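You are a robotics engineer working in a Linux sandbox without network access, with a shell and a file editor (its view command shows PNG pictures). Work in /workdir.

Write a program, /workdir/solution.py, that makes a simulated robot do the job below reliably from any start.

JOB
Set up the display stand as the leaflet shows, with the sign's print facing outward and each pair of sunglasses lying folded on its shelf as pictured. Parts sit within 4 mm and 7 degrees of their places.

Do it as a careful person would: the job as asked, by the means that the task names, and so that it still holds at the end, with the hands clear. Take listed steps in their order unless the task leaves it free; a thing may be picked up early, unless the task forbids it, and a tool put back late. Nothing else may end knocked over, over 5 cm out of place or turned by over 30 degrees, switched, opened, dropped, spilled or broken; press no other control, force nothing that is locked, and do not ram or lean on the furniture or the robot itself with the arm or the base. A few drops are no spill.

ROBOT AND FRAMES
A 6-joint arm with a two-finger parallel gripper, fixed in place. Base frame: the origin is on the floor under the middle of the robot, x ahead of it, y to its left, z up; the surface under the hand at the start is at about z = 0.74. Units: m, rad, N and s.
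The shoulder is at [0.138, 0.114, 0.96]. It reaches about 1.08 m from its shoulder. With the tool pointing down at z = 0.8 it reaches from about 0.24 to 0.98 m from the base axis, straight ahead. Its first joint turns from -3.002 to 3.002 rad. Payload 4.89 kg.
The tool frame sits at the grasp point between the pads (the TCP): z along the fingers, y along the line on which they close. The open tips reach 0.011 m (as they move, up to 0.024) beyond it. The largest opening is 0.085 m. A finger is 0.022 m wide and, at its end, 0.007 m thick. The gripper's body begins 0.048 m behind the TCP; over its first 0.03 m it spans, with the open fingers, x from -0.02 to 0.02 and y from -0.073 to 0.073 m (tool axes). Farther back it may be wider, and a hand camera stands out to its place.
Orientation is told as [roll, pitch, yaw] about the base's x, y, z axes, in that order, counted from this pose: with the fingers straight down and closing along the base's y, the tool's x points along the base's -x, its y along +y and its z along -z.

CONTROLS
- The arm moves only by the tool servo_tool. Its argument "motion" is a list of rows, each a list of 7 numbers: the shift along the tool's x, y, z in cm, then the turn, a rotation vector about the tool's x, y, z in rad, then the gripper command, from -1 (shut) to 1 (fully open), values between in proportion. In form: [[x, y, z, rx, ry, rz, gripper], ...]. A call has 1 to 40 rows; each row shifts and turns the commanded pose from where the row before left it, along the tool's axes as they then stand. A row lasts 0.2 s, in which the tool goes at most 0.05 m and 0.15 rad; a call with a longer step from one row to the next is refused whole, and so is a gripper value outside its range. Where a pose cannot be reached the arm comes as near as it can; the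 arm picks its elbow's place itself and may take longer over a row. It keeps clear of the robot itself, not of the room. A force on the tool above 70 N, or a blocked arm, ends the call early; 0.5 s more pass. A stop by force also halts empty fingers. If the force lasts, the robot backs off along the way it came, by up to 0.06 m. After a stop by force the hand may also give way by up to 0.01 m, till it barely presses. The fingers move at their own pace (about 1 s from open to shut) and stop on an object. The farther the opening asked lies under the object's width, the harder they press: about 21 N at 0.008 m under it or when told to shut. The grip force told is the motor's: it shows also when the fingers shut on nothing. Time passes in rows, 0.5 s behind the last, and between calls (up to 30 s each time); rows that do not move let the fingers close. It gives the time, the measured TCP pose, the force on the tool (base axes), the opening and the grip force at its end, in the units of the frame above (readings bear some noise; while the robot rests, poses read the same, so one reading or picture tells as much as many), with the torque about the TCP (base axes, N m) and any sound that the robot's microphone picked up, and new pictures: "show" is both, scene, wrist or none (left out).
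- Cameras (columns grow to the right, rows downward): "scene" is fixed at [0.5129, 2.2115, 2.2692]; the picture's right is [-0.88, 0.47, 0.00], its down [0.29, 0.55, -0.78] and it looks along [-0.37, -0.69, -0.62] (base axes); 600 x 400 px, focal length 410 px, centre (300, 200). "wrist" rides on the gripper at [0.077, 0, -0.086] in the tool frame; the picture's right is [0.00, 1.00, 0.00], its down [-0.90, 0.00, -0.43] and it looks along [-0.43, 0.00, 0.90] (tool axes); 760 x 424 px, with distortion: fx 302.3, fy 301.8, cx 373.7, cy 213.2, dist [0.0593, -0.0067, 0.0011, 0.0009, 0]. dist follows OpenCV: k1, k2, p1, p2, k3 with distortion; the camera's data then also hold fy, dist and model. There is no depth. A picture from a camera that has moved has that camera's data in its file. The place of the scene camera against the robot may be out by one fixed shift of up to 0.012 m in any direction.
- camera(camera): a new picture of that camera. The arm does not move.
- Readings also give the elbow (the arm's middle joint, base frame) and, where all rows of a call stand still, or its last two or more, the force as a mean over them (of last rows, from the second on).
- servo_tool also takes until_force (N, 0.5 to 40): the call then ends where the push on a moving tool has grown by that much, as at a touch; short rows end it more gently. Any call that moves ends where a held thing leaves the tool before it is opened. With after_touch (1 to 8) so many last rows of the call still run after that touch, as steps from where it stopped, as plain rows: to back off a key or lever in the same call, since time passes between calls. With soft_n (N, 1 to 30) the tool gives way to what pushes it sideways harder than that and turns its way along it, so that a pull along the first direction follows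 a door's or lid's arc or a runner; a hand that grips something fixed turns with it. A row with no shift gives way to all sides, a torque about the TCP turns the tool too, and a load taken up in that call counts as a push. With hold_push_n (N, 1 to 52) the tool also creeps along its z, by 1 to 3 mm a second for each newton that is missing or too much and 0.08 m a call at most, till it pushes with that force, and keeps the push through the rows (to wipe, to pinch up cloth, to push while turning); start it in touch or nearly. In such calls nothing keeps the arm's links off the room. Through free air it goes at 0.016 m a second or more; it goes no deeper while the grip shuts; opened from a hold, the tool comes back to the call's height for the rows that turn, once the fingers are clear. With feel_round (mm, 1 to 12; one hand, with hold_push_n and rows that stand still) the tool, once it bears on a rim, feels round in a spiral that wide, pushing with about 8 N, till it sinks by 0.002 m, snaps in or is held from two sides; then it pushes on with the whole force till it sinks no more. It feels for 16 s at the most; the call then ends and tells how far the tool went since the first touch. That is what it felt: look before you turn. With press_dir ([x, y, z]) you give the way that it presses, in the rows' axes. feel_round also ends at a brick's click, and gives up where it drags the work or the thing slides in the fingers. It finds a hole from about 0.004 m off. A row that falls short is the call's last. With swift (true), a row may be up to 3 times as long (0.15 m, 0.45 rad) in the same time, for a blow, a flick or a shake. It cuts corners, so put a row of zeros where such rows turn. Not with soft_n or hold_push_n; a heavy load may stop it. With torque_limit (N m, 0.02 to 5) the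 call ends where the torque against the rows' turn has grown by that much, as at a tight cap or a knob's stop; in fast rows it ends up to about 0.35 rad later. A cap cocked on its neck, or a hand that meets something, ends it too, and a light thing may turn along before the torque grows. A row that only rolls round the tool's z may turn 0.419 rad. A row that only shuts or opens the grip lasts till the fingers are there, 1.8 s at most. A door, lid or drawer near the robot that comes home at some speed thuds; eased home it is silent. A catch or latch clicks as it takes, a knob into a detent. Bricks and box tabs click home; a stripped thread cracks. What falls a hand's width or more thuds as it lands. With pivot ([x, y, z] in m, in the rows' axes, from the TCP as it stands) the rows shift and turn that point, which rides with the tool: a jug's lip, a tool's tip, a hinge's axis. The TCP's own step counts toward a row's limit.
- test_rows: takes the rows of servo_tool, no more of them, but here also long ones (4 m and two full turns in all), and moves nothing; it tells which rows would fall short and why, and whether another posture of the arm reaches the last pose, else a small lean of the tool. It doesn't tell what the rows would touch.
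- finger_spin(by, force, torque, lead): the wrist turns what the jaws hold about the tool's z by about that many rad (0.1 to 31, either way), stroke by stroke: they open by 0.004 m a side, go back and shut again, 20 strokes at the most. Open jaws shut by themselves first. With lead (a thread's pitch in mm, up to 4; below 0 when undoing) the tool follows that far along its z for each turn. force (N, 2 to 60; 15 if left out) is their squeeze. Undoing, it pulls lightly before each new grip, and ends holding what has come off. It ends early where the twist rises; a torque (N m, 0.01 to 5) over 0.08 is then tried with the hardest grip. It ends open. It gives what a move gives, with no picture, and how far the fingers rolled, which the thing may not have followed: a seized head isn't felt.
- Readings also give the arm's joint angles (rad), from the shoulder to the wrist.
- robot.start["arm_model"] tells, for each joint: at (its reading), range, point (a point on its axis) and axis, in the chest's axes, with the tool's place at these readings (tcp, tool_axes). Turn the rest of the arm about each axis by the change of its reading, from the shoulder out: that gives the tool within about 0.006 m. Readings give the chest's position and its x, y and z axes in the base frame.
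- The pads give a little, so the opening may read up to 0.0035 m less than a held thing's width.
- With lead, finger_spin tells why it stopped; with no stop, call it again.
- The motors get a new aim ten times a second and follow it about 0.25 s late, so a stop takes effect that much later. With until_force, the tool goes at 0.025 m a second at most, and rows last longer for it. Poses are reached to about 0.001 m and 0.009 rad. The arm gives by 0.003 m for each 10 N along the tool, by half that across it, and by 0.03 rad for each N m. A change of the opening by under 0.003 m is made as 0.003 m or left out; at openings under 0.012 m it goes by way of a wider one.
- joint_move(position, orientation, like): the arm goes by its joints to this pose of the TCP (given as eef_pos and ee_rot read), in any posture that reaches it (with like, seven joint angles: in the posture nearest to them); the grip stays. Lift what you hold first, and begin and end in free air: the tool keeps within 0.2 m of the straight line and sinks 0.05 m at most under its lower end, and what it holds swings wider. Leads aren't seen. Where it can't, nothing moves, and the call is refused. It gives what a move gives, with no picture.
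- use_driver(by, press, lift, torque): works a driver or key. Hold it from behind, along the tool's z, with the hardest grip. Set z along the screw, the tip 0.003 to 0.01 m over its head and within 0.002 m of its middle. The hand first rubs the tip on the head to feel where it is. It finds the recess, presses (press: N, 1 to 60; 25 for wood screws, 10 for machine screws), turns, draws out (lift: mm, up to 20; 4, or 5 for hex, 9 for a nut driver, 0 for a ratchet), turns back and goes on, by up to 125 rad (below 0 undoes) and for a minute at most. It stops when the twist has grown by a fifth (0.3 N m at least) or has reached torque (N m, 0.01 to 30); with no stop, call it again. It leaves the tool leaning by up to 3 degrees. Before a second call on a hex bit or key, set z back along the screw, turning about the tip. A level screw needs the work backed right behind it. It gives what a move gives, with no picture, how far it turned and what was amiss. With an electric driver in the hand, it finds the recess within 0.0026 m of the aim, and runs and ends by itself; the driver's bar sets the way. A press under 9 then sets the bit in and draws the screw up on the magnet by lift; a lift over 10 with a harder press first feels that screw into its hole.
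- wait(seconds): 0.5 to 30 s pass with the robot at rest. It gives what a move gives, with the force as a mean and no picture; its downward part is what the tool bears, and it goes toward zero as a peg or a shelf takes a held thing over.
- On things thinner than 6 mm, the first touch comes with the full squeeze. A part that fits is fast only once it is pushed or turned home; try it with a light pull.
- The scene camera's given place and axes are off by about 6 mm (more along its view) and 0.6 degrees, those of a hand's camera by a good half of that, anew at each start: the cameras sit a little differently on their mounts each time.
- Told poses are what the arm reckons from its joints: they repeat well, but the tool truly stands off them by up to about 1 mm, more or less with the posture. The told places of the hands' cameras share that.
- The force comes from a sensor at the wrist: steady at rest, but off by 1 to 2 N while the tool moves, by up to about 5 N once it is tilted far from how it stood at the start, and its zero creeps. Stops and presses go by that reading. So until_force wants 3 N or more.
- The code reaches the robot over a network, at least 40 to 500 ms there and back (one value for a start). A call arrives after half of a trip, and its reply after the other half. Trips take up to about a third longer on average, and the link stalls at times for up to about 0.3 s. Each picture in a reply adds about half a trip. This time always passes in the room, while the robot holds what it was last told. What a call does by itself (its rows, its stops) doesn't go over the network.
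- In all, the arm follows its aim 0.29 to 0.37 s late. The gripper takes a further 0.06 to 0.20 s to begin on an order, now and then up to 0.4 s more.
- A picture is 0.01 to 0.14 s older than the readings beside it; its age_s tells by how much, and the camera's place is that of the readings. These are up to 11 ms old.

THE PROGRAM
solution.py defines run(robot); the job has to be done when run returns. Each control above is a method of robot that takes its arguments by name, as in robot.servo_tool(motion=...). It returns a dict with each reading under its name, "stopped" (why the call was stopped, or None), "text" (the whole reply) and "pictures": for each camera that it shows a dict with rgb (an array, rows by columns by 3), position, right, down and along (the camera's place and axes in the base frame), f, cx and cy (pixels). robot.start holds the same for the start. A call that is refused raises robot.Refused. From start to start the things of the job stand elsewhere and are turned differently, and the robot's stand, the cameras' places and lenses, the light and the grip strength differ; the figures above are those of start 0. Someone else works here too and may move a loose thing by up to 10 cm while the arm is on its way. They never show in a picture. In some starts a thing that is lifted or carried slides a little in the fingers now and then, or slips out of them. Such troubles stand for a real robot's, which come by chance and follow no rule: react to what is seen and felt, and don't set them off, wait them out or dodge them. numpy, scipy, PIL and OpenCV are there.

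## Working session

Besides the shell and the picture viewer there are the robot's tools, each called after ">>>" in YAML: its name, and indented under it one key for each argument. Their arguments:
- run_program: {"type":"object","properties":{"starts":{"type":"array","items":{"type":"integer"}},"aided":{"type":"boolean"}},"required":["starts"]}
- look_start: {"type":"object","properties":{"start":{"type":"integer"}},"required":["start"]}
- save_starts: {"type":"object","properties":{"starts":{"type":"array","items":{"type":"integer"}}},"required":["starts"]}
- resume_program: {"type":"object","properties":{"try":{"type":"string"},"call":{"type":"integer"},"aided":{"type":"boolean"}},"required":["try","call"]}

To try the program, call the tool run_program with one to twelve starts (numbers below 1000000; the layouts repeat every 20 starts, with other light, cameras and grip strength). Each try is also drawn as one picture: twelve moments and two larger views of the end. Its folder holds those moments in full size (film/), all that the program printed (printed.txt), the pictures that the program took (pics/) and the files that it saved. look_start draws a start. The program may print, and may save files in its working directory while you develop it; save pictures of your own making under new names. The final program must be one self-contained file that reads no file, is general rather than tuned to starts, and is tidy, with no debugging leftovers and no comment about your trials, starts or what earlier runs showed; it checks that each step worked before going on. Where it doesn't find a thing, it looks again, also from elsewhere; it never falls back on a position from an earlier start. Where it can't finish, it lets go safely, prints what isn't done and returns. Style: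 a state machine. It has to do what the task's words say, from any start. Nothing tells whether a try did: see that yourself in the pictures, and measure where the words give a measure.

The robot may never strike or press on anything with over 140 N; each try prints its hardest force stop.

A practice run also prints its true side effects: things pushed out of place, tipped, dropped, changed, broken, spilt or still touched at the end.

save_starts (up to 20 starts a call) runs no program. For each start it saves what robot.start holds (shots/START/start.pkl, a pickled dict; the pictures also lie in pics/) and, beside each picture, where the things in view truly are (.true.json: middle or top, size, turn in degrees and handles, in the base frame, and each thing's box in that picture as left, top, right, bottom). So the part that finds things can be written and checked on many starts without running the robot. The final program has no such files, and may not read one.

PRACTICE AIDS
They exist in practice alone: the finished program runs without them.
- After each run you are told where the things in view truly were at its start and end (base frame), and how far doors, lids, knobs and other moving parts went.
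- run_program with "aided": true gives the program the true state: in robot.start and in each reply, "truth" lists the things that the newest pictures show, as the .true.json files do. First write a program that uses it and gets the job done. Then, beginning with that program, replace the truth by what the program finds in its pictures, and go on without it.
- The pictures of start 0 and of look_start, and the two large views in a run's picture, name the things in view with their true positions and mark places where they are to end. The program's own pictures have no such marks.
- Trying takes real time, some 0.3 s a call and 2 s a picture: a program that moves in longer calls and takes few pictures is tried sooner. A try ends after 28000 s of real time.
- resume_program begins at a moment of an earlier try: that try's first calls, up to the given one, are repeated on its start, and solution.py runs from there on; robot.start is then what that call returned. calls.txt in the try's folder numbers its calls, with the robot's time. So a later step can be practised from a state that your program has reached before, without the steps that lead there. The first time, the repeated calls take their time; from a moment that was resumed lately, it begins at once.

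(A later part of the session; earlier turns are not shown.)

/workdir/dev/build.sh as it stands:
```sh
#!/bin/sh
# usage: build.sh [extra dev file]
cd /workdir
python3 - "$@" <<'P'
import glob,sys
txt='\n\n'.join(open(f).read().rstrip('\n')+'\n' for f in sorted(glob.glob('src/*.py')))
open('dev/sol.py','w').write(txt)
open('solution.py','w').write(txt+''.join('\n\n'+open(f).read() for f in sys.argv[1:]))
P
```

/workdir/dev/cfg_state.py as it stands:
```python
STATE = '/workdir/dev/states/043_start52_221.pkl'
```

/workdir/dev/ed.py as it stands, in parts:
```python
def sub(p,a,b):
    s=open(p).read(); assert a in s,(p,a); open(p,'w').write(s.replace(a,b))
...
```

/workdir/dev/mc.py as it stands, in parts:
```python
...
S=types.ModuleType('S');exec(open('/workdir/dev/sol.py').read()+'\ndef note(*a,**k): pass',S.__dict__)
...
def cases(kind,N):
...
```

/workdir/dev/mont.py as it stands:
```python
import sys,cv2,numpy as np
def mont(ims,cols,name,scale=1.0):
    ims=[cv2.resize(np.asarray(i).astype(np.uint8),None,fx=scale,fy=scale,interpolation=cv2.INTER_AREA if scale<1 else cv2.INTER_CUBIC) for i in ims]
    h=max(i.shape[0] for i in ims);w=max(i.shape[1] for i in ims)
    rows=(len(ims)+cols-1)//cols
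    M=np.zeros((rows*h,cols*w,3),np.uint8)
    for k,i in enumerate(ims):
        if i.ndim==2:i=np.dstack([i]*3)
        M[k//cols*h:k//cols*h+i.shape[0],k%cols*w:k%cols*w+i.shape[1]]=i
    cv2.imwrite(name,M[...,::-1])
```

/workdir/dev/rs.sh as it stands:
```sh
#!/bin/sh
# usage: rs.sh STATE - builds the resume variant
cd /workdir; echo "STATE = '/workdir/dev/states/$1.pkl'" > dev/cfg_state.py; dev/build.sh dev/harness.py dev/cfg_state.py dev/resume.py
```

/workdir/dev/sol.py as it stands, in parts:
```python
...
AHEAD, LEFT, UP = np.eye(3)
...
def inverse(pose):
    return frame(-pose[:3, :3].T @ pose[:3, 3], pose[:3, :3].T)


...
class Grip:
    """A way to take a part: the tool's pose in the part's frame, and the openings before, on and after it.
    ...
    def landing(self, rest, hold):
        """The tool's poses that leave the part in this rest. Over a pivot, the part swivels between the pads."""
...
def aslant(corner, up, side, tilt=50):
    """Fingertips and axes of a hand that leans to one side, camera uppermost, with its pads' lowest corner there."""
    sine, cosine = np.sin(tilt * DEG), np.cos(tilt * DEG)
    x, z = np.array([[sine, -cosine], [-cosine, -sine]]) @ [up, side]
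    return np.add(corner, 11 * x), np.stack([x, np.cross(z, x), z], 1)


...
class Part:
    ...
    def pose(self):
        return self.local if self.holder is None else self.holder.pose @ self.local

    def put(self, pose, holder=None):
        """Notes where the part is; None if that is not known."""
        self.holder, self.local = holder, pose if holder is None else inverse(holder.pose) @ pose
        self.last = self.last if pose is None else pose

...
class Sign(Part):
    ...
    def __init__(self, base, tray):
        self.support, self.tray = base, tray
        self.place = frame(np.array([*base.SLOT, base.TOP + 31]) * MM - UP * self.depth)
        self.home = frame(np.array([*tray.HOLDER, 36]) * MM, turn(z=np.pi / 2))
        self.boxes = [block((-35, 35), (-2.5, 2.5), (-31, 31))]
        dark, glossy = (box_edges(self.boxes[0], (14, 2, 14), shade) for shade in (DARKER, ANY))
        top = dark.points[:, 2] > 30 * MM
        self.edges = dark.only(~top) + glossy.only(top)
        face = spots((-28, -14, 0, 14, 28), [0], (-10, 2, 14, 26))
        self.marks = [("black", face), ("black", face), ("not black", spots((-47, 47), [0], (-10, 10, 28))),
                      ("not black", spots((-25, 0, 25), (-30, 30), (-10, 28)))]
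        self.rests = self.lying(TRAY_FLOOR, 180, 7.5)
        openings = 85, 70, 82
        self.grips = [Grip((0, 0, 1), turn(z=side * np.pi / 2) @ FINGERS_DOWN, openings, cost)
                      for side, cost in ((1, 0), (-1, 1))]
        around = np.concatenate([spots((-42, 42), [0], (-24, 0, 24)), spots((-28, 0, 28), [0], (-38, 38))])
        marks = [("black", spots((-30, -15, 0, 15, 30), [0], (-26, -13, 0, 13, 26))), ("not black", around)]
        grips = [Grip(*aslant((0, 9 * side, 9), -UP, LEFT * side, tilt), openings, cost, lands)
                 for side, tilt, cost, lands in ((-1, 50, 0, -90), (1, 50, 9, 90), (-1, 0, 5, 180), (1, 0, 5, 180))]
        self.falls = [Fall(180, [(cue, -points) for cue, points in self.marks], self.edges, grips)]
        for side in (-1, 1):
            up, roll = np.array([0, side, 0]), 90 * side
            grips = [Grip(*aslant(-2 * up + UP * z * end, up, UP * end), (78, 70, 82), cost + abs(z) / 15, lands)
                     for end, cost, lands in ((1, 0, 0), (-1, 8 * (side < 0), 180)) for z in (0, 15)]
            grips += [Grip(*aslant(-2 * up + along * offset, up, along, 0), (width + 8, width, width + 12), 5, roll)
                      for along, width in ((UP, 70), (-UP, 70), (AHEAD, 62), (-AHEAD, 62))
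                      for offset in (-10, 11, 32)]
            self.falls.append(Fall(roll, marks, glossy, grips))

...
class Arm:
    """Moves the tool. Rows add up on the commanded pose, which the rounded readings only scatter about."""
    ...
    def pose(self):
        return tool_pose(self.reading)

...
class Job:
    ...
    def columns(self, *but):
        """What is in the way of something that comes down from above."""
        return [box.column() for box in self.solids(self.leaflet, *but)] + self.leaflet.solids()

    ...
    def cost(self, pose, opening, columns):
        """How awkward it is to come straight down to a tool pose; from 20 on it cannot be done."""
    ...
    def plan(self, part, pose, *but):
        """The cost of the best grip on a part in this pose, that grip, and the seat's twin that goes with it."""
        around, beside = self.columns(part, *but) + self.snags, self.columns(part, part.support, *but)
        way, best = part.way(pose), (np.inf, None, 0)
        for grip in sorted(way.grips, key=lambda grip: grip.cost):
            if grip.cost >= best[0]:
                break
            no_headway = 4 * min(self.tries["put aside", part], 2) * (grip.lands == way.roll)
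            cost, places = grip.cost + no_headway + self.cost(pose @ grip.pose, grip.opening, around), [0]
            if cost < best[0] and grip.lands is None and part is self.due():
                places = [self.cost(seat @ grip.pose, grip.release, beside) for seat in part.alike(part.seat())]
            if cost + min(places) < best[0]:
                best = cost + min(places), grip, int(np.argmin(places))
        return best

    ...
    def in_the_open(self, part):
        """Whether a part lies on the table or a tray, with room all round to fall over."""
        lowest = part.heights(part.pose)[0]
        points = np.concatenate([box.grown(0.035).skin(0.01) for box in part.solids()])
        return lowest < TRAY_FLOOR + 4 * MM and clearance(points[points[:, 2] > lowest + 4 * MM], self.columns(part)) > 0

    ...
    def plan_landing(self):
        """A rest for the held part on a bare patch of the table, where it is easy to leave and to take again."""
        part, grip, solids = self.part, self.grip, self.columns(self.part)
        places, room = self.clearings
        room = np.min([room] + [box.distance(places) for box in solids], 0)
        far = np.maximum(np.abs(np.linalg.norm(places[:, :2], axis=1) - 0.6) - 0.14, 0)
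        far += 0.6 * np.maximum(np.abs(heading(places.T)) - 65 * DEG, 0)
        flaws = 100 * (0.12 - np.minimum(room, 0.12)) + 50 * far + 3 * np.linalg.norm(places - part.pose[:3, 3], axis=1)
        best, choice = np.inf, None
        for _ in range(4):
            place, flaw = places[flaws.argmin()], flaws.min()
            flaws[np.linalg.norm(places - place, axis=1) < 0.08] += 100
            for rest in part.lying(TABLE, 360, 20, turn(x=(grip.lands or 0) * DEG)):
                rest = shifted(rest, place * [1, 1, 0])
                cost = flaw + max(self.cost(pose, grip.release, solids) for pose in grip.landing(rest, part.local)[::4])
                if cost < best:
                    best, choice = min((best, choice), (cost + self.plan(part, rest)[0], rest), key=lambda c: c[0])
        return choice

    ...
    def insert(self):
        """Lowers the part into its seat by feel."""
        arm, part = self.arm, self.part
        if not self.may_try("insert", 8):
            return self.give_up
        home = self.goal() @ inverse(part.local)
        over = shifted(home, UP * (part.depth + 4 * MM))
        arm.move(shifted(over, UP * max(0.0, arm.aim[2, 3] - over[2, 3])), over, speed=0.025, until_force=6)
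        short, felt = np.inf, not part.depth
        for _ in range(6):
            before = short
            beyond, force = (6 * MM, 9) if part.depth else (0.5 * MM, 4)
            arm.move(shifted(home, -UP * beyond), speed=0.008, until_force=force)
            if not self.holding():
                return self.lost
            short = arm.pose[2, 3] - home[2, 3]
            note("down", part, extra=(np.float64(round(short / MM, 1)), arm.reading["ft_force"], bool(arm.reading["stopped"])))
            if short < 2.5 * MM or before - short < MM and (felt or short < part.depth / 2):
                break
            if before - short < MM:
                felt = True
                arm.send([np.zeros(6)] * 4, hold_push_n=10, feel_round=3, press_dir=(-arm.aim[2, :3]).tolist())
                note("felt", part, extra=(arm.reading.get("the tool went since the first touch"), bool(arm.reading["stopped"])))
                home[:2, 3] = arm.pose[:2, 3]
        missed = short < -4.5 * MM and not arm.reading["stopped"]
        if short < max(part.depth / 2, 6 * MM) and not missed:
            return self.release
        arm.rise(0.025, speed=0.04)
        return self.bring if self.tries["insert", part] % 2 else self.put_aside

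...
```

>>> resume_program:
  try: "043_start52"
  call: 221
  aided: true

```text
start 52: the program ran to its end; ended at 1066 s after 193 calls; force stops 0; side effects: none; picture: runs/046_start52/film.png
truly, at the start (base frame, m): walnut display base middle [0.521, -0.24, 0.754], turned -31.0 degrees; short brass post middle [0.694, 0.091, 0.77], turned -135.0 degrees; white display shelf middle [0.605, 0.003, 0.756], turned -135.0 degrees; yellow sunglasses middle [0.344, -0.484, 0.763], turned -140.0 degrees; medium brass post middle [0.752, 0.033, 0.787], turned -135.0 degrees; white display shelf middle [0.664, -0.056, 0.756], turned -135.0 degrees; teal sunglasses middle [0.293, -0.42, 0.765], turned -141.0 degrees; tall brass post middle [0.811, -0.026, 0.805], turned -135.0 degrees; white display shelf middle [0.723, -0.115, 0.756], turned -135.0 degrees; pink sunglasses middle [0.239, -0.356, 0.763], turned -140.0 degrees; black name sign middle [0.198, -0.497, 0.776], turned 129.0 degrees; display leaflet middle [0.652, -0.475, 0.873], turned -138.0 degrees; yellow sunglasses inner arm middle [0.354, -0.49, 0.752], turned to -0.0 degrees (shut 0.0, open 86.0); teal sunglasses inner arm middle [0.305, -0.423, 0.752], turned to -0.0 degrees (shut 0.0, open 86.0); teal sunglasses outer arm middle [0.293, -0.433, 0.748], turned to -0.0 degrees (shut 0.0, open 86.0); sample tray middle [0.269, -0.439, 0.749], turned -141.0 degrees
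truly, at the end (base frame, m): walnut display base middle [0.52, -0.239, 0.754], turned -31.0 degrees; white display shelf middle [0.605, 0.003, 0.756], turned -135.0 degrees; yellow sunglasses middle [0.344, -0.484, 0.763], turned -140.0 degrees; white display shelf middle [0.688, -0.084, 0.763], turned -135.0 degrees; teal sunglasses middle [0.293, -0.42, 0.765], turned -141.0 degrees; tall brass post middle [0.503, -0.161, 0.808], turned -121.0 degrees; white display shelf middle [0.741, -0.145, 0.756], turned -134.0 degrees; pink sunglasses middle [0.239, -0.356, 0.763], turned -140.0 degrees; black name sign middle [0.348, -0.716, 0.771], turned 80.0 degrees; yellow sunglasses inner arm middle [0.354, -0.49, 0.752], turned to -0.0 degrees (shut 0.0, open 86.0); yellow sunglasses outer arm middle [0.348, -0.494, 0.748], turned to 0.7 degrees (shut 0.0, open 86.0); teal sunglasses outer arm middle [0.293, -0.433, 0.748], turned to -0.0 degrees (shut 0.0, open 86.0); sample tray middle [0.269, -0.439, 0.749], turned -141.0 degrees; teal sunglasses inner arm middle [0.305, -0.423, 0.752], turned to -0.0 degrees (shut 0.0, open 86.0); display leaflet middle [0.652, -0.475, 0.873], turned -138.0 degrees; masking tape middle [0.409, -1.018, 0.752], turned 45.0 degrees
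truly, parts that move: yellow sunglasses inner arm turns from 0 (shut) to 86 (open) degrees: -0 at the start, -0 to -0 on the way, -0 at the end; teal sunglasses inner arm turns from 0 (shut) to 86 (open) degrees: -0 at the start, -0 to -0 on the way, -0 at the end; teal sunglasses outer arm turns from 0 (shut) to 86 (open) degrees: -0 at the start, -0 to -0 on the way, -0 at the end; yellow sunglasses outer arm turns from 0 (shut) to 86 (open) degrees: 0.7 at the start, 0.7 to 0.7 on the way, 0.7 at the end; pink sunglasses inner arm turns from 0 (shut) to 86 (open) degrees: -0 at the start, -0 to -0 on the way, -0 at the end; pink sunglasses outer arm turns from 0 (shut) to 86 (open) degrees: 0.7 at the start, 0.7 to 0.7 on the way, 0.7 at the end
```

```bash
cd /workdir && cat runs/046_start52/log.txt | sed 's/np.float64//; s/  */ /g' | cut -c1-150
```

```text
 0 calibrated
 10 found sign q0.88 s1.00 at [ 0.3643 -0.6364 0.7704] yaw -40.1 E[0.5 0.1 0.6] -0 t180 merit 0.69 slant 180
 10 plan sign 180 5.4
 12 near sign q0.95 s1.00 d[ 1. -0.1 -1.5] r[-0. -0. 0.3] E[ 1.3 -0.4 2. ] 0 t180 
 14 near sign q0.81 s1.00 d[-1. 0.2 1.1] r[0. 0. 0.] E[0.5 0.1 0.9] 0 t180 
 16 between sign q0.84 s1.00 d[0.1 0.1 0. ] r[ 0. -0. -0.1] E[ 0.5 -0.1 0.9] 0 t180 
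 17 gripped sign (0.07, 40.8, [-0.3, -0.7, 2.1])
 19 landing sign (array([ 0.348, -0.716, 0.771]), 180, 1)
 21 landed sign ((-0.8), [-0.2, 0.0, 0.4])
 33 found sign q0.94 s1.00 at [ 0.3487 -0.7159 0.7702] yaw 79.3 E[ 0. 0.3 -0.8] -1 t180 merit 0.86 slant 0
 33 plan sign None 0.8
 35 near sign q0.97 s1.00 d[-0.3 0.3 -0.6] r[ 0. 0. -179.6] E[-0.3 -0.7 -1.4] 180 t180 
 35 plan sign None 0.6
 37 near sign q0.92 s1.00 d[ 0.7 -1.2 -0.9] r[177.1 -32. 0. ] E[-0.8 0.2 2.3] -0 t180 
 37 plan sign -90 0.3
 39 near sign q1.00 s1.00 d[-0.1 1.2 0.4] r[-0. -0. -0.4] E[ 0.3 -0.1 1.8] -1 t180 
 41 near sign q1.00 s1.00 d[-0.3 0. 0.6] r[ 0. 0. -0.1] E[ 0.3 -0.4 1.3] -1 t180 
 43 between sign q1.00 s1.00 d[-0. -0. 0.] r[0. 0. 0.] E[ 0.3 -0.4 1.3] -1 t180 
 44 gripped sign (0.07, 40.2, [1.5, 1.5, 3.6])
 46 landing sign (array([ 0.348, -0.716, 0.742]), -90, 1)
 48 landed sign ((2.7), [1.0, 0.6, 0.8])
 60 found sign q0.93 s1.00 at [ 0.3468 -0.7165 0.7406] yaw -99.9 E[ 0.5 1.4 -0.1] 0 t90 merit 0.75 slant 90
 60 plan sign 180 11.2
 63 near sign q0.90 s0.83 d[ 0.8 -0.6 0.6] r[2.5 3. 0.8] E[1. 0.8 0.8] 1 t90 
 65 near sign q0.83 s1.00 d[-0.4 -0.2 1.8] r[1.1 3.6 0.1] E[ 1.2 -1.1 0.3] 1 t90 
 67 between sign q0.73 s1.00 d[-0.7 0.7 -1.2] r[-3.7 -6.5 -1.2] E[ 0.6 0.2 -0.4] -0 t90 
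 69 gripped sign (0.07, 40.3, [1.5, 0.6, 0.2])
 71 landing sign (array([ 0.348, -0.716, 0.771]), 180, 1)
 73 landed sign ((0.6), [0.9, 0.7, 0.8])
 85 found sign q0.96 s1.00 at [ 0.3477 -0.7153 0.7701] yaw 80.0 merit 0.88 slant 0
 85 plan sign None 0.8
 87 near sign q0.95 s1.00 d[-0. 0.3 -0.7] r[ 0. 0. -179.8] 
 87 plan sign None 0.6
 89 near sign q0.93 s1.00 d[ 0.8 -1.3 -0.9] r[177.4 -30.2 0. ] 
 89 plan sign -90 0.3
 91 near sign q1.00 s1.00 d[-0.2 1.2 0.4] r[-0. -0. -0.4] 
 93 near sign q1.00 s1.00 d[-0.2 0. 0.3] r[ 0. 0. -0.1] 
 95 between sign q1.00 s1.00 d[-0.1 0. 0.3] r[-0. 0. 0.] 
 96 gripped sign (0.07, 39.8, [1.3, 0.9, 0.0])
 98 landing sign (array([ 0.348, -0.716, 0.742]), -90, 1)
100 landed sign ((2.7), [1.0, 0.8, 1.0])
112 found sign q0.93 s1.00 at [ 0.3461 -0.7164 0.7413] yaw -100.0 E[0.3 0.7 0.2] 0 t90 merit 0.75 slant 90
112 plan sign 180 10.8
115 near sign q0.90 s0.83 d[ 0.9 -0.6 0.5] r[2.2 3.6 0.7] E[0.8 0.1 1.2] 1 t90 
117 near sign q0.83 s1.00 d[-0.3 -0. 1.8] r[1.3 3.2 0. ] E[ 0.8 -1.7 0.6] 1 t90 
119 between sign q0.75 s1.00 d[-0.6 0.8 -1.7] r[-3.5 -6.8 -1.3] E[0.2 0.1 0.1] -1 t90 
121 gripped sign (0.07, 40.1, [1.2, 1.2, -0.2])
123 landing sign (array([ 0.348, -0.716, 0.771]), 180, 1)
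125 landed sign ((-0.1), [0.8, 1.0, 0.7])
137 found sign q0.95 s1.00 at [ 0.3486 -0.7157 0.77 ] yaw 79.3 E[ 0.2 0.5 -1. ] -1 t180 merit 0.87 slant 0
137 plan sign None 0.8
139 near sign q0.95 s1.00 d[-0.2 0.3 -0.6] r[ 0. 0. -179.8] E[-0.5 -0.7 -1.6] 180 t180 
139 plan sign None 0.6
141 near sign q0.82 s1.00 d[ 0.5 -1.4 -0.7] r[177.1 -32. 0. ] E[-0.8 0. 2.3] 0 t180 
141 plan sign -90 0.3
143 near sign q1.00 s1.00 d[0.3 1.1 0.3] r[-0. -0. -0.5] E[0.3 0.1 2. ] -1 t180 
145 near sign q1.00 s1.00 d[-0.4 0. 0.6] r[ 0. 0. -0.2] E[ 0.3 -0.3 1.3] -1 t180 
147 between sign q0.99 s1.00 d[-0.2 0.1 0.1] r[ 0. 0. -0.] E[ 0.3 -0.5 1.2] -1 t180 
148 gripped sign (0.07, 39.7, [1.5, 1.2, 0.4])
150 landing sign (array([ 0.348, -0.716, 0.742]), -90, 1)
152 landed sign ((2.4), [1.5, 1.0, 0.7])
164 found sign q0.91 s1.00 at [ 0.3468 -0.7167 0.7415] yaw -100.3 E[ 0.7 0.5 -0.1] -0 t90 merit 0.73 slant 90
164 plan sign 180 10.7
167 near sign q0.80 s0.83 d[ 0.9 -0.7 0.4] r[1.8 3.7 0.6] E[1.3 0. 0.9] 0 t90 
169 near sign q0.79 s1.00 d[-0.2 0. 0.8] r[1.5 1.6 0.2] E[ 1.3 -0.8 0.6] 0 t90 
171 between sign q0.74 s1.00 d[-0.6 0.7 -1.1] r[-3.3 -5.3 -1.1] E[0.7 0.5 0. ] -1 t90 
173 gripped sign (0.07, 40.1, [0.6, 1.5, 3.4])
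175 landing sign (array([ 0.348, -0.716, 0.771]), 180, 1)
177 landed sign ((-0.3), [1.1, 0.9, 1.0])
189 found sign q0.94 s1.00 at [ 0.348 -0.7158 0.7703] yaw 79.7 E[ 0.2 0. -0.7] -0 t180 merit 0.86 slant 0
189 plan sign None 0.8
191 near sign q0.97 s1.00 d[-0.3 0.5 -0.5] r[ 0. 0. -179.7] E[-0.6 -0.4 -1.2] -180 t180 
191 plan sign None 0.6
193 near sign q0.93 s1.00 d[ 0.6 -1.4 -1. ] r[177.5 -30.1 0. ] E[-0.7 0.4 2.2] 1 t180 
193 GAVE UP
```

```bash
cd /workdir; cat dev/loc.py; cat dev/mc.py; cat dev/harness.py
```

```text
"""loc.py STATE.. - runs the current search and plan on a saved seek; draws the fit"""
import sys,os,pickle,time,numpy as np,cv2
from replay import overlay
from mont import mont
import types
S=types.ModuleType('S')
exec(open('/workdir/dev/sol.py').read()+open('/workdir/dev/harness.py').read()+open('/workdir/dev/resume.py').read(),S.__dict__)
np.set_printoptions(suppress=True,precision=3)
class R: pass
def load(name):
    st=pickle.load(open(f'/workdir/dev/states/{name}.pkl','rb'))
    r=R();r.start=st['pics'][-1];job=S.Job(r);S.restore(job,st)
    views=[S.View(job.arm.camera,p) for p in st['pics']]
    T={}
    for p in st['pics']:
        for t in p.get('truth') or []: T[t['name'],tuple(np.round(t['centre'],2))]=t
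    S.REC[:]=[('',{},{'truth':list(T.values())})]
    return job,views,st
if __name__=='__main__':
    ims=[]
    for name in sys.argv[1:]:
        job,views,st=load(name);part=job.part;S.LOG.clear()
        spot=np.array([*part.pose[:2,3],S.BASE_TOP]);part.put(None);job.tries["seek",part]+=1;job.tries["approach",part]+=1;job.tries["bring",part]+=1;t=time.time()
        if os.environ.get('V'):
            rl=job.refit_loose
            def show(p,v,pose=None,share=1):
                f=rl(p,v,pose,share)
                if pose is not None: print('   fit',f.pose[:3,3],'up',f.pose[2,:3],'q%.2f s%.2f'%(f.quality,f.shown),S.truth_error(p,f.pose))
                return f
            job.refit_loose=show
            se=S.Chart.__dict__.get("se0") or S.Chart.search; S.Chart.se0=se
            def search(c,*a):
                r=se(c,*a);print('  search',[(round(s,2),p[:3,3].round(3).tolist()) for s,p in r]);return r
            S.Chart.search=search
        job.take_stock(S.Chart(views,spot,0.16,3*S.MM))
        print(name,part.name,'%.0fs'%(time.time()-t),' | '.join(l[14:] for l in S.LOG if 'found' in l) or 'NOT FOUND')
        if part.pose is not None:
            t=time.time();c,g,_=job.plan(part,part.pose);print('    plan %.1f'%c,g and (g.lands,g.opening,'tilt %.0f'%(180-S.slant(part.pose@g.pose)/S.DEG)),'%.1fs'%(time.time()-t))
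            for v in views[1::2]:
                u=v.project(part.pose[:3,3]);sc=1.8
                im=overlay(S,part.way(part.pose).edges,part.pose,v,[],sc);im=cv2.copyMakeBorder(im,200,200,200,200,0);x,y=np.clip((u*sc).astype(int),0,[int(760*sc),int(424*sc)])
                ims.append(im[y+40:y+360,x+40:x+360].copy())
    if ims: mont(ims[:18],6,'/workdir/dev/a.png')
"""mc.py KIND N - share of random landing poses for which a grip is planned"""
import sys,glob,pickle,types,collections,time,numpy as np
S=types.ModuleType('S');exec(open('/workdir/dev/sol.py').read()+'\ndef note(*a,**k): pass',S.__dict__)
np.set_printoptions(suppress=True,precision=3)
class R: start=dict(eef_pos=[.4,0,1.],ee_rot=[0,0,0],grip_width=.085)
def layout(f):
    st=pickle.load(open(f,'rb'));job=S.Job(R());job.arm.walls=st['walls'];job.clearings=st['clearings']
    for t in [job.base,job.leaflet]+job.trays+job.parts: t.put(st['things'][t.name])
    return job
def cases(kind,N):
    rng=np.random.default_rng(1)
    for f in sorted(glob.glob('/workdir/dev/layouts/*.pkl')):
        job=layout(f)
        for part in job.parts:
            job.part=part;home=part.pose
            if type(part).__name__==kind:
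                solids=job.solids(part);skin=np.concatenate([b.skin(.005) for b in part.boxes])
                for way in [part,*part.falls]:
                    for _ in range(N):
                        s=rng.uniform();mid=home[:3,3]*(1-s)+part.seat()[:3,3]*s
                        for k in range(200):
                            p=mid+rng.normal(0,.03+.0003*k,3)
                            tops=[b.corners()[:,2].max() for b in job.base.solids()+[t.solids()[0] for t in job.trays] if b.column().distance(np.array([*p[:2],.74]))<0]
                            pose=S.shifted(S.frame(rot=S.turn(z=rng.uniform(0,6.283)))@part.lying(max(tops+[.74]),1,5,way.lean)[0],p*[1,1,0])
                            if S.clearance(S.carry(pose,skin),solids)>-.001 and min([1]+[b.column().distance(S.carry(pose,skin)).min() for s in job.shelves if s.holder for b in s.solids()])>-.006: break
                        else: continue
                        part.put(pose);yield f[-11:-4],job,part,way
            part.put(part.seat(),job.base)
if __name__=='__main__':
    D=collections.defaultdict(list);t=time.time();bad=[]
    for f,job,part,way in cases(sys.argv[1],int(sys.argv[2])):
        c,g,_=job.plan(part,part.pose);roll=round(S.rotvec(way.lean)[0]/S.DEG);D[roll].append(c)
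        if c>20: bad.append((f,part.name,roll,part.pose,c))
    for k,v in D.items(): v=np.array(v);print(sys.argv[1],k,len(v),'>20: %.2f  >12: %.2f  >8: %.2f'%((v>20).mean(),(v>12).mean(),(v>8).mean()))
    print('%.0fs'%(time.time()-t));pickle.dump(bad,open(f'/tmp/bad_{sys.argv[1]}.pkl','wb'))
import pickle
LOG = []
REC = []
def note(tag, part, fit=None, ref=None, extra='', old=None):
    line = '%3d %-10s %-8s' % (len(REC), tag, part.name.replace('shelf for the ', 'sh-')[:9])
    if fit is not None:
        line += ' q%.2f s%.2f' % (fit.quality, fit.shown)
        old = part.pose if old is None else old
        if tag in ('found', 'calibrated') or old is None:
            line += ' at %s yaw %.1f' % (np.round(fit.pose[:3, 3], 4), heading(fit.pose[:, 0]) / DEG)
        else:
            R = np.eye(3) if ref is None else ref[:3, :3]
            line += ' d%s r%s' % (np.round(R.T @ (fit.pose - old)[:3, 3] / MM, 1), np.round(R.T @ rotvec(fit.pose[:3, :3] @ old[:3, :3].T) / DEG, 1))
        line += truth_error(part, fit.pose)
    if isinstance(extra, str) and '\n' in extra:
        extra = ' | '.join(l for l in extra.split('\n') if l.split(':')[0] not in REC[-1][2] and 'joints allow' not in l)
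    LOG.append(line + ' ' + str(extra))

def things():
    t = REC[-1][2].get('truth') if REC else None
    if isinstance(t, dict):
        t = t.get('things', t)
        if isinstance(t, dict):
            t = [x for v in t.values() for x in (v.get('things', []) if isinstance(v, dict) else v)]
    return t or []

def truth_error(part, pose):
    key = 'shelf' if 'shelf' in part.name else part.name.split()[0]
    c = [t for t in things() if key in t['name'] and 'yaw' in t and ('tray' in t['name']) == ('tray' in part.name)]
    if not c:
        return ''
    t = min(c, key=lambda t: np.linalg.norm(np.array(t['centre']) - pose[:3, 3]))
    per = 360 / part.twins
    return ' E%s %.0f t%s' % (np.round(pose[:3, :3].T @ (pose[:3, 3] - t['centre']) / MM, 1),
                              (heading(pose[:, 0]) / DEG - t['yaw'] + per / 2) % per - per / 2, t['tilt'])

class Tap:
    def __init__(self, robot):
        self.robot, self.start, self.Refused = robot, robot.start, robot.Refused
    def __getattr__(self, name):
        def call(**kw):
            r = getattr(self.robot, name)(**kw)
            REC.append((name, kw, r))
            if r.get('stopped') and 'until_force' not in kw or 'out of reach' in r['text']:
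                LOG.append('%3d !! %s %s' % (len(REC), r.get('stopped'), 'REACH' if 'out of reach' in r['text'] else ''))
            return r
        return call

_run = run
def run(robot):
    np.set_printoptions(suppress=True)
    try:
        _run(Tap(robot))
    finally:
        open('log.txt', 'w').write('\n'.join(LOG) + '\n')
        pickle.dump((robot.start, REC), open('rec.pkl', 'wb'))
```

View /workdir/runs/046_start52/film.png

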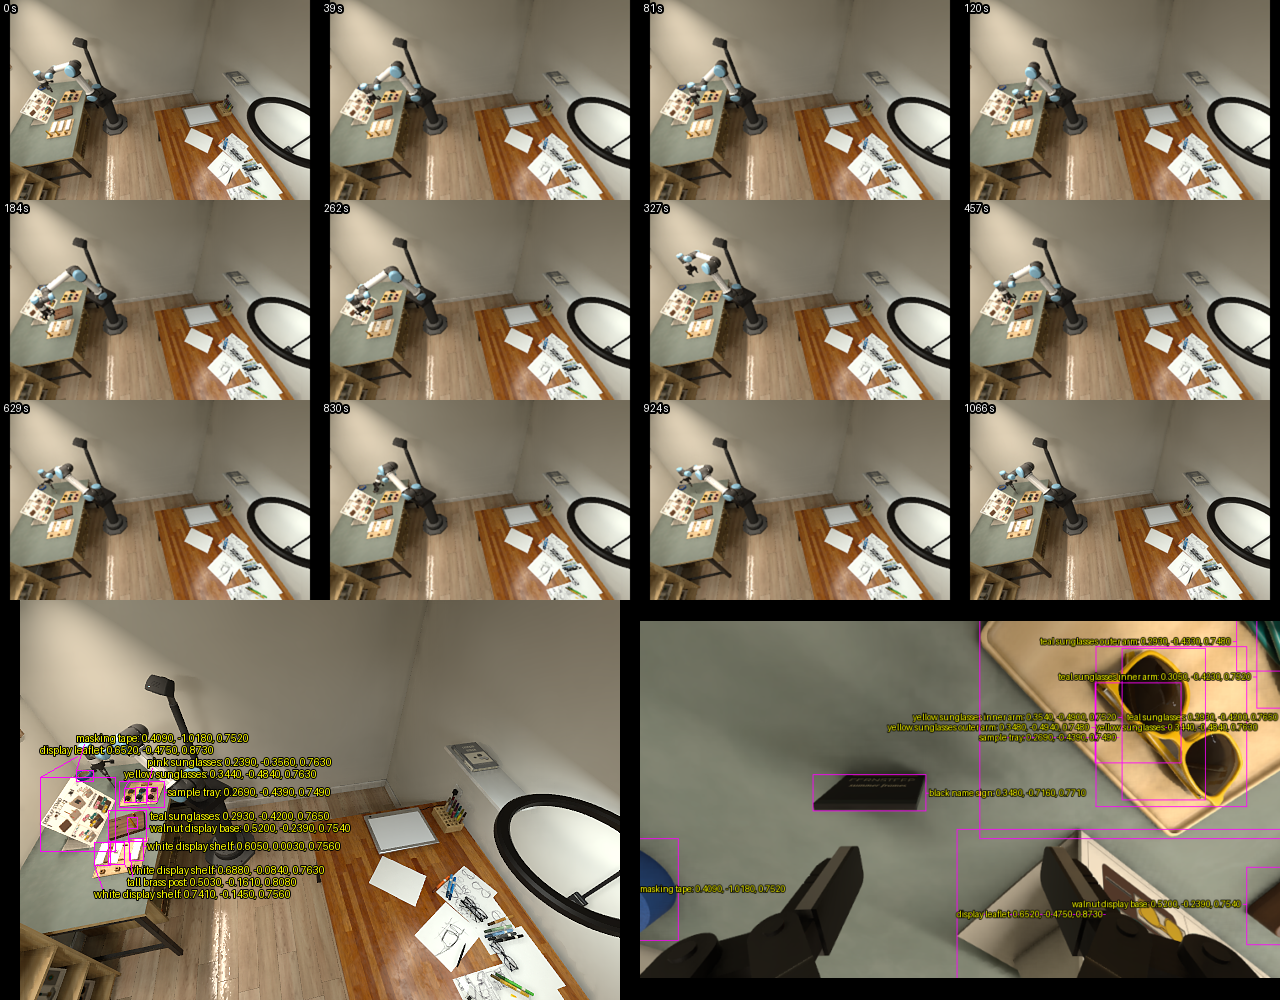

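```bash
cd /workdir && cat > dev/chain.py <<'E'
"""chain.py KIND N - follows the planned regrips of random landings; prints chains that are long"""
import sys,time,collections,numpy as np
from mc import S,cases
def chain(job,part):
    out=[]
    job.tries.clear()
    for step in range(7):
        way=part.way(part.pose)
        c,g,_=job.plan(part,part.pose);out.append('%d(%.0f)'%(way.roll,c))
        if c>20: return out,'HEMMED'
        if way.on_edge and job.in_the_open(part): return out,'nudge'
        if g.lands is None: return out,'ok'
        if hasattr(job,'note_way'): job.note_way()
        job.grip=g;job.arm.reading=dict(job.arm.reading);pose=part.pose
        part.holder,part.local=job.arm,S.inverse(g.pose)
        S.Arm.pose=property(lambda self:pose@g.pose)
        job.tries['put aside',part]+=1;job.tries[way.roll,part]+=1
        t=time.time();rest=job.plan_landing();T.append(time.time()-t)
        worst=max(job.cost(p,g.release,job.columns(part)) for p in g.landing(rest,part.local)[::4])
        if worst>20: out.append('LAND%.0f'%worst)
        part.put(rest)
    return out,'LOOP'
T=[]
if __name__=='__main__':
    C=collections.Counter();n=0
    rolls=[int(a) for a in sys.argv[3:]]
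    for f,job,part,way in cases(sys.argv[1],int(sys.argv[2])):
        if way is part or rolls and way.roll not in rolls: continue
        out,end=chain(job,part);C[way.roll,end,len(out)]+=1
        if end=='LOOP' or len(out)>3 or end=='HEMMED' and len(out)>1 or any('LAND' in o for o in out): print(f,part.name,' '.join(out),end,flush=True)
    for k in sorted(C): print(k,C[k])
    print('landing time mean %.1f max %.1f'%(np.mean(T),np.max(T)))
E
ls dev/layouts | wc -l; cd /workdir && dev/build.sh && timeout 560 python3 dev/chain.py Sign 1
```

```text
18
start21 sign 180(0) -90(10) -90(2) 0(0) ok
start21 sign 90(7) 90(2) 180(0) -90(2) 0(0) ok
start22 sign 180(5) 180(0) -90(2) 0(1) ok
start23 sign 180(8) 180(0) -90(2) 0(0) ok
start23 sign 90(6) 90(2) 180(0) -90(2) 0(0) ok
start26 sign 90(5) 90(2) 180(0) -90(2) 0(0) ok
start27 sign 90(2) 180(0) -90(4) 0(0) ok
start28 sign 90(1) 180(0) -90(2) 0(1) ok
start29 sign 90(2) 180(0) -90(2) 0(0) ok
start31 sign 90(4) 180(0) -90(2) 0(1) ok
start32 sign 90(2) 180(9) 180(0) -90(10) 180(0) -90(10) 180(0) LOOP
start33 sign 90(2) 180(0) -90(2) 0(0) ok
start34 sign 180(10) 180(0) -90(2) 0(0) ok
start36 sign 180(5) 180(0) -90(3) 0(1) ok
start36 sign 90(5) 180(0) -90(3) 0(1) ok
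start37 sign 180(0) -90(10) -90(2) 0(2) ok
start37 sign 90(6) 90(2) 180(0) -90(2) 0(2) ok
start38 sign 90(6) 90(2) 180(0) -90(2) 0(0) ok
(-90, 'ok', 2) 3
(-90, 'ok', 3) 15
(90, 'HEMMED', 1) 2
(90, 'LOOP', 7) 1
(90, 'ok', 2) 3
(90, 'ok', 3) 1
(90, 'ok', 4) 6
(90, 'ok', 5) 5
(180, 'HEMMED', 1) 7
(180, 'ok', 3) 5
(180, 'ok', 4) 6
landing time mean 1.3 max 5.1
```

```bash
cd /workdir && cat dev/ed.py && python3 - <<'E'
import sys; sys.path.insert(0,'dev')
from ed import *
sub(M,'''            grips = [Grip(*aslant(-2 * up + UP * z * end, up, UP * end), (78, 70, 82), cost + abs(z) / 15, lands)
                     for end, cost, lands in ((1, 0, 0), (-1, 8 * (side < 0), 180)) for z in (0, 15)]
''','''            ends = (1,) if side < 0 else (1, -1)
            grips = [Grip(*aslant(-2 * up + UP * z * end, up, UP * end), (78, 70, 82), z / 15, 90 - 90 * end)
                     for end in ends for z in (0, 15)]
''')
sub(J,'''        for _ in range(4):
            place, flaw = places[flaws.argmin()], flaws.min()
''','''        for _ in range(10):
            place, flaw = places[flaws.argmin()], flaws.min()
            if flaw > best - 3:
                break
''')
E
dev/build.sh && timeout 560 python3 dev/chain.py Sign 2
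```

```text
def sub(p,a,b):
    s=open(p).read(); assert a in s,(p,a); open(p,'w').write(s.replace(a,b))
def cut(p,a,b,new):
    s=open(p).read(); i=s.index(a); j=s.index(b,i) if b else len(s); open(p,'w').write(s[:i]+new+s[j:])
G,V,M,A,J=['/workdir/src/'+n for n in('a_geometry.py','b_vision.py','c_models.py','d_arm.py','e_job.py')]
start21 sign 180(5) 180(0) -90(2) 0(0) ok
start21 sign 180(12) 180(0) -90(2) 0(0) ok
start21 sign 90(2) 180(0) -90(2) 0(0) ok
start22 sign 180(5) 180(0) -90(2) 0(1) ok
start22 sign 90(6) 90(2) 180(0) -90(2) 0(1) ok
start23 sign 180(5) 180(0) -90(2) 0(0) ok
start23 sign 90(7) 90(2) 180(0) -90(2) 0(0) ok
start24 sign 180(5) 180(0) -90(2) 0(1) ok
start25 sign 180(5) 180(0) -90(2) 0(0) ok
start25 sign 90(7) 90(2) 180(0) -90(2) 0(0) ok
start26 sign 180(5) 180(0) -90(2) 0(0) ok
start26 sign 90(2) 180(0) -90(2) 0(0) ok
start27 sign 90(6) 90(2) 180(0) -90(2) 0(0) ok
start28 sign 180(5) 180(0) -90(2) 0(1) ok
start28 sign 90(6) 90(2) 180(0) -90(2) 0(1) ok
start29 sign 180(7) 180(0) -90(2) 0(0) ok
start29 sign 90(2) 180(0) -90(2) 0(0) ok
start31 sign 180(8) 180(0) -90(2) 0(1) ok
start31 sign 180(8) 180(0) -90(2) 0(1) ok
start31 sign 90(7) 90(2) 180(0) -90(2) 0(1) ok
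start32 sign 180(5) 180(0) -90(14) -90(2) 0(0) ok
start33 sign 180(6) 180(0) -90(2) 0(0) ok
start33 sign 90(6) 90(2) 180(0) -90(2) 0(0) ok
start34 sign 180(5) 180(0) -90(2) 0(0) ok
start36 sign 90(8) 90(2) 180(0) -90(3) 0(1) ok
start37 sign 180(7) 180(0) -90(2) 0(2) ok
start37 sign 90(6) 90(2) 180(0) -90(2) 0(2) ok
start38 sign 180(16) 180(0) -90(2) 0(0) ok
start38 sign 90(6) 90(2) 180(0) -90(2) 0(0) ok
(-90, 'HEMMED', 1) 1
(-90, 'ok', 2) 12
(-90, 'ok', 3) 23
(90, 'HEMMED', 1) 1
(90, 'ok', 2) 11
(90, 'ok', 3) 11
(90, 'ok', 4) 3
(90, 'ok', 5) 10
(180, 'HEMMED', 1) 7
(180, 'ok', 3) 13
(180, 'ok', 4) 15
(180, 'ok', 5) 1
landing time mean 0.8 max 4.1
```

```bash
cd /workdir && (timeout 570 python3 dev/chain.py Post 1 > /tmp/c_post.txt 2>&1 &) ; timeout 570 python3 dev/chain.py Shelf 1 180 > /tmp/c_shelf.txt 2>&1; sleep 5; cat /tmp/c_post.txt /tmp/c_shelf.txt
```

```text
start20 medium post 90(9) 90(1) 90(0) 90(0) 90(0) 90(0) 90(0) LOOP
start22 short post 90(1) 90(0) 90(0) 90(0) 90(0) 90(0) 90(0) LOOP
start23 medium post 90(1) 90(0) 90(0) 90(0) 90(0) 90(0) 90(0) LOOP
start24 tall post 90(4) 90(0) 90(0) 90(0) 90(0) 90(0) 90(0) LOOP
start25 short post 90(1) 90(0) 90(0) 90(0) 90(0) 90(0) 90(0) LOOP
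start25 tall post 90(7) 90(1) 90(0) 90(0) 90(0) 90(0) 90(0) LOOP
start26 medium post 90(13) 90(0) 90(0) 90(0) 90(0) 90(0) 90(0) LOOP
start28 tall post 90(7) 90(1) 90(0) 90(0) 90(0) 90(0) 90(0) LOOP
start29 medium post 90(1) 90(0) 90(0) 90(0) 90(0) 90(0) 90(0) LOOP
start29 tall post 90(1) 90(0) 90(0) 90(0) 90(0) 90(0) 90(0) LOOP
start32 medium post 90(1) 90(0) 90(0) 90(0) 90(0) 90(0) 90(0) LOOP
start32 tall post 90(8) 90(1) 90(0) 90(0) 90(0) 90(0) 90(0) LOOP
start33 short post 90(17) 90(0) 90(0) 90(0) 90(0) 90(0) 90(0) LOOP
start33 tall post 90(6) 90(1) 90(0) 90(0) 90(0) 90(0) 90(0) LOOP
start34 tall post 90(1) 90(0) 90(0) 90(0) 90(0) 90(0) 90(0) LOOP
start35 short post 90(2) 90(0) 90(0) 90(0) 90(0) 90(0) 90(0) LOOP
start36 short post 90(1) 90(0) 90(0) 90(0) 90(0) 90(0) 90(0) LOOP
start36 medium post 90(1) 90(0) 90(0) 90(0) 90(0) 90(0) 90(0) LOOP
start36 tall post 90(1) 90(0) 90(0) 90(0) 90(0) 90(0) 90(0) LOOP
start37 medium post 90(5) 90(0) 90(0) 90(0) 90(0) 90(0) 90(0) LOOP
start38 short post 90(1) 90(0) 90(0) 90(0) 90(0) 90(0) 90(0) LOOP
(90, 'HEMMED', 1) 11
(90, 'LOOP', 7) 21
(90, 'ok', 2) 11
(90, 'ok', 3) 11
landing time mean 0.3 max 1.5
(180, 'ok', 2) 24
(180, 'ok', 3) 30
landing time mean 1.1 max 8.6
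```

```bash
cd /workdir && timeout 570 python3 dev/chain.py Glasses 1 161
```

```text
(161, 'HEMMED', 1) 2
(161, 'ok', 2) 21
(161, 'ok', 3) 31
landing time mean 1.2 max 4.4
```

```bash
cd /workdir; dev/rs.sh 043_start52_221
```

```text
(no output)
```

>>> resume_program:
  try: "043_start52"
  call: 221
  aided: true

```text
start 52: the program ran to its end; ended at 899 s after 128 calls; force stops 0; side effects: none; picture: runs/047_start52/film.png
truly, at the start (base frame, m): walnut display base middle [0.521, -0.24, 0.754], turned -31.0 degrees; short brass post middle [0.694, 0.091, 0.77], turned -135.0 degrees; white display shelf middle [0.605, 0.003, 0.756], turned -135.0 degrees; yellow sunglasses middle [0.344, -0.484, 0.763], turned -140.0 degrees; medium brass post middle [0.752, 0.033, 0.787], turned -135.0 degrees; white display shelf middle [0.664, -0.056, 0.756], turned -135.0 degrees; teal sunglasses middle [0.293, -0.42, 0.765], turned -141.0 degrees; tall brass post middle [0.811, -0.026, 0.805], turned -135.0 degrees; white display shelf middle [0.723, -0.115, 0.756], turned -135.0 degrees; pink sunglasses middle [0.239, -0.356, 0.763], turned -140.0 degrees; black name sign middle [0.198, -0.497, 0.776], turned 129.0 degrees; display leaflet middle [0.652, -0.475, 0.873], turned -138.0 degrees; yellow sunglasses inner arm middle [0.354, -0.49, 0.752], turned to -0.0 degrees (shut 0.0, open 86.0); teal sunglasses inner arm middle [0.305, -0.423, 0.752], turned to -0.0 degrees (shut 0.0, open 86.0); teal sunglasses outer arm middle [0.293, -0.433, 0.748], turned to -0.0 degrees (shut 0.0, open 86.0); sample tray middle [0.269, -0.439, 0.749], turned -141.0 degrees
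truly, at the end (base frame, m): walnut display base middle [0.52, -0.24, 0.754], turned -32.0 degrees; short brass post middle [0.446, -0.253, 0.773], turned -122.0 degrees; white display shelf middle [0.605, 0.003, 0.756], turned -135.0 degrees; yellow sunglasses middle [0.344, -0.484, 0.763], turned -140.0 degrees; medium brass post middle [0.702, -0.103, 0.751], turned 153.0 degrees; white display shelf middle [0.688, -0.084, 0.763], turned -135.0 degrees; teal sunglasses middle [0.293, -0.42, 0.765], turned -141.0 degrees; tall brass post middle [0.503, -0.161, 0.808], turned -122.0 degrees; white display shelf middle [0.741, -0.145, 0.756], turned -134.0 degrees; pink sunglasses middle [0.239, -0.356, 0.763], turned -140.0 degrees; black name sign middle [0.544, -0.327, 0.779], turned -31.0 degrees; display leaflet middle [0.652, -0.475, 0.873], turned -138.0 degrees; sample tray middle [0.269, -0.439, 0.749], turned -141.0 degrees; pink sunglasses outer arm middle [0.243, -0.365, 0.748], turned to 0.7 degrees (shut 0.0, open 86.0); post tray middle [0.685, -0.035, 0.751], turned -135.0 degrees
truly, parts that move: yellow sunglasses inner arm turns from 0 (shut) to 86 (open) degrees: -0 at the start, -0 to -0 on the way, -0 at the end; teal sunglasses inner arm turns from 0 (shut) to 86 (open) degrees: -0 at the start, -0 to -0 on the way, -0 at the end; teal sunglasses outer arm turns from 0 (shut) to 86 (open) degrees: -0 at the start, -0 to -0 on the way, -0 at the end; yellow sunglasses outer arm turns from 0 (shut) to 86 (open) degrees: 0.7 at the start, 0.7 to 0.7 on the way, 0.7 at the end; pink sunglasses outer arm turns from 0 (shut) to 86 (open) degrees: 0.7 at the start, 0.7 to 0.7 on the way, 0.7 at the end; pink sunglasses inner arm turns from 0 (shut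) to 86 (open) degrees: -0 at the start, -0 to -0 on the way, -0 at the end
```

```bash
cd /workdir; sed 's/np.float64//; s/  */ /g' runs/043_start52/log.txt | cut -c1-150 | awk '$1>=48 && $1<=160'
```

```text
 48 stand base q0.94 s0.59 d[ 0. 0.3 -0.1] r[ 0. 0. -0.1] E[ 0.5 0.8 -0.3] 0 t0 
 48 placed short pos q1.00 s0.68 d[ 0.2 -0. 0.3] r[ 0. -0.3 1.6] E[ 0. -0.2 -0. ] 2 t0 
 48 plan medium po None 0.2
 51 near medium po q0.96 s0.58 d[ 0.8 0.5 -0.3] r[ 0. 0. -0.1] E[-0.4 -0.1 0. ] 0 t0 
 53 near medium po q0.89 s0.71 d[ 0.2 -0.1 -0.7] r[0. 0. 0.] E[-0.5 0.1 -0.7] 0 t0 
 55 between medium po q0.90 s0.71 d[-0. 0. 0.2] r[0. 0. 0.] E[-0.5 0.1 -0.5] 0 t0 
 56 gripped medium po (0.0121, 40.1, [-0.2, -0.4, 0.1])
 59 held medium po q0.76 s0.44 d[0.5 0.1 0.1] r[-0. 1.1 -0.1] E[-0.3 -0. -0.8] 0 t0 
 62 DROP at row 5 of 16 [0.6879, -0.0857, 0.8704]
 62 LOST medium po 
 72 found sh-short q0.77 s1.00 at [ 0.7417 -0.1453 0.756 ] yaw 45.6 E[ 0.3 -0.7 -0. ] -0 t0 merit 0.72 slant 0
 72 found sh-tall p q0.65 s1.00 at [ 0.6878 -0.0849 0.7553] yaw 44.9 E[-0.8 -0.5 -7.7] -0 t163 merit 0.60 slant 0
 72 found medium po q0.86 s0.40 at [ 0.7013 -0.101 0.757 ] yaw -27.4 E[-1.6 5.9 -1.7] -0 t90 merit 0.45 slant 92
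 72 plan medium po 180 36.8
 72 blocker sh-tall p 
 72 plan sh-tall p None 0.9
 75 near sh-tall p q0.40 s0.74 d[ 6.6 -4.8 0.7] r[ 0. -0. 0.3] E[ 0.5 -8.5 -7. ] 0 t163 
 85 found sh-tall p q0.94 s1.00 at [ 0.6872 -0.0841 0.7631] yaw 45.0 E[-0.6 -0.4 -0.2] -0 t163 merit 0.84 slant 164
 85 found medium po q0.82 s0.38 at [ 0.7012 -0.1014 0.753 ] yaw 153.2 E[1.4 2. 1. ] 0 t90 merit 0.40 slant 92
 85 plan medium po 180 45.5
 85 blocker sh-tall p 
 85 plan sh-tall p 180 6.1
 88 near sh-tall p q0.88 s1.00 d[ 2.1 -1.8 0.4] r[2.7 1.6 0.7] E[-0.5 2.3 0. ] 1 t163 
 90 near sh-tall p q0.72 s1.00 d[ 2.1 -2.2 -14.4] r[-125. -127.3 -3.1] E[ -0.7 -2.4 -14.7] 0 t163 
 90 plan medium po 180 44.8
 90 blocker sh-tall p 
 90 plan sh-tall p None 3.3
 93 near sh-tall p q0.82 s0.65 d[-3.9 4.3 13. ] r[122.6 124.3 1.4] E[-0.2 -0.8 0.7] 0 t163 
 93 plan medium po 180 43.3
 93 blocker sh-tall p 
 93 plan sh-tall p 180 6.1
 96 near sh-tall p q0.86 s1.00 d[ 1.9 -2.2 1. ] r[ 2.2 2.2 -1.1] E[-0.3 2.3 0.5] -1 t163 
 98 near sh-tall p q0.73 s1.00 d[ 2.4 -2.2 -14.3] r[-126.9 -124.8 -0.3] E[ -0.3 -2.5 -15. ] -0 t163 
 98 plan medium po 180 42.2
122 stand base q0.91 s0.88 d[-0.5 0.1 0.1] r[0. 0. 0.1] E[ 0. 0.6 -0.2] 0 t0 
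136 stand base q0.91 s0.88 d[ 0.1 -0.1 -0. ] r[ 0. 0. -0.] E[ 0.2 0.6 -0.2] 0 t0 
136 GAVE UP medium post {'approach': 6, 'drop': 1, 'bring': 1, 'seek': 2, 'clear': 5, 'hemmed in': 1, 'survey': 3}
136 plan tall post None 0.1
139 near tall post q0.97 s0.65 d[-1. -1.7 -0.3] r[ 0. 0. -0.] E[ 1.2 1.4 -3. ] 0 t0 
141 near tall post q0.89 s0.77 d[-0.1 1.2 1.4] r[0. 0. 0.] E[ 0.4 0.5 -1.6] 0 t0 
143 between tall post q0.86 s0.77 d[0. 0. 0.4] r[0. 0. 0.] E[ 0.4 0.4 -1.2] 0 t0 
144 gripped tall post (0.0121, 40.4, [0.0, -0.2, 0.1])
147 held tall post q0.89 s0.54 d[0.6 0. 0.2] r[-0.2 1.2 -0.1] E[ 0.4 -0.4 -1.5] -0 t0 
149 held tall post q0.96 s0.54 d[-0.9 -0. 0.5] r[-0. -0.1 -0.1] E[ 0.6 1. -1.9] 0 t1 
149 stand base q0.96 s0.57 d[ 0.1 -0.1 0. ] r[0. 0. 0.1] E[ 0.3 0.5 -0.2] 1 t0 
151 touch tall post q0.96 s0.54 d[ 0.5 -0. -0.8] r[0.1 0.1 0. ] E[ 0.5 0.4 -0.6] 0 t1 
151 stand base q0.94 s0.51 d[-0.1 0.1 -0. ] r[ 0. 0. -0.] E[ 0.2 0.5 -0.2] 0 t0 
154 down tall post ((-0.5), [0.0, -0.1, 0.4], True)
157 stand base q0.96 s0.56 d[-0.1 0.1 -0.2] r[0. 0. 0.2] E[ 0.6 -0.3 -0.4] -0 t0 
157 placed tall post q0.88 s0.77 d[-0.2 0.4 -1.6] r[-0.3 -0. -0.1] E[-0.1 0.1 -2. ] -0 t0 
157 plan sign None 0.5
160 near sign q0.81 s0.53 d[-0.5 0.6 -0.8] r[0. 0. 1.] E[ 0.3 -0.1 -1. ] 1 t0 
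```

```bash
cd /workdir && dev/rs.sh 043_start52_62
```

```text
(no output)
```

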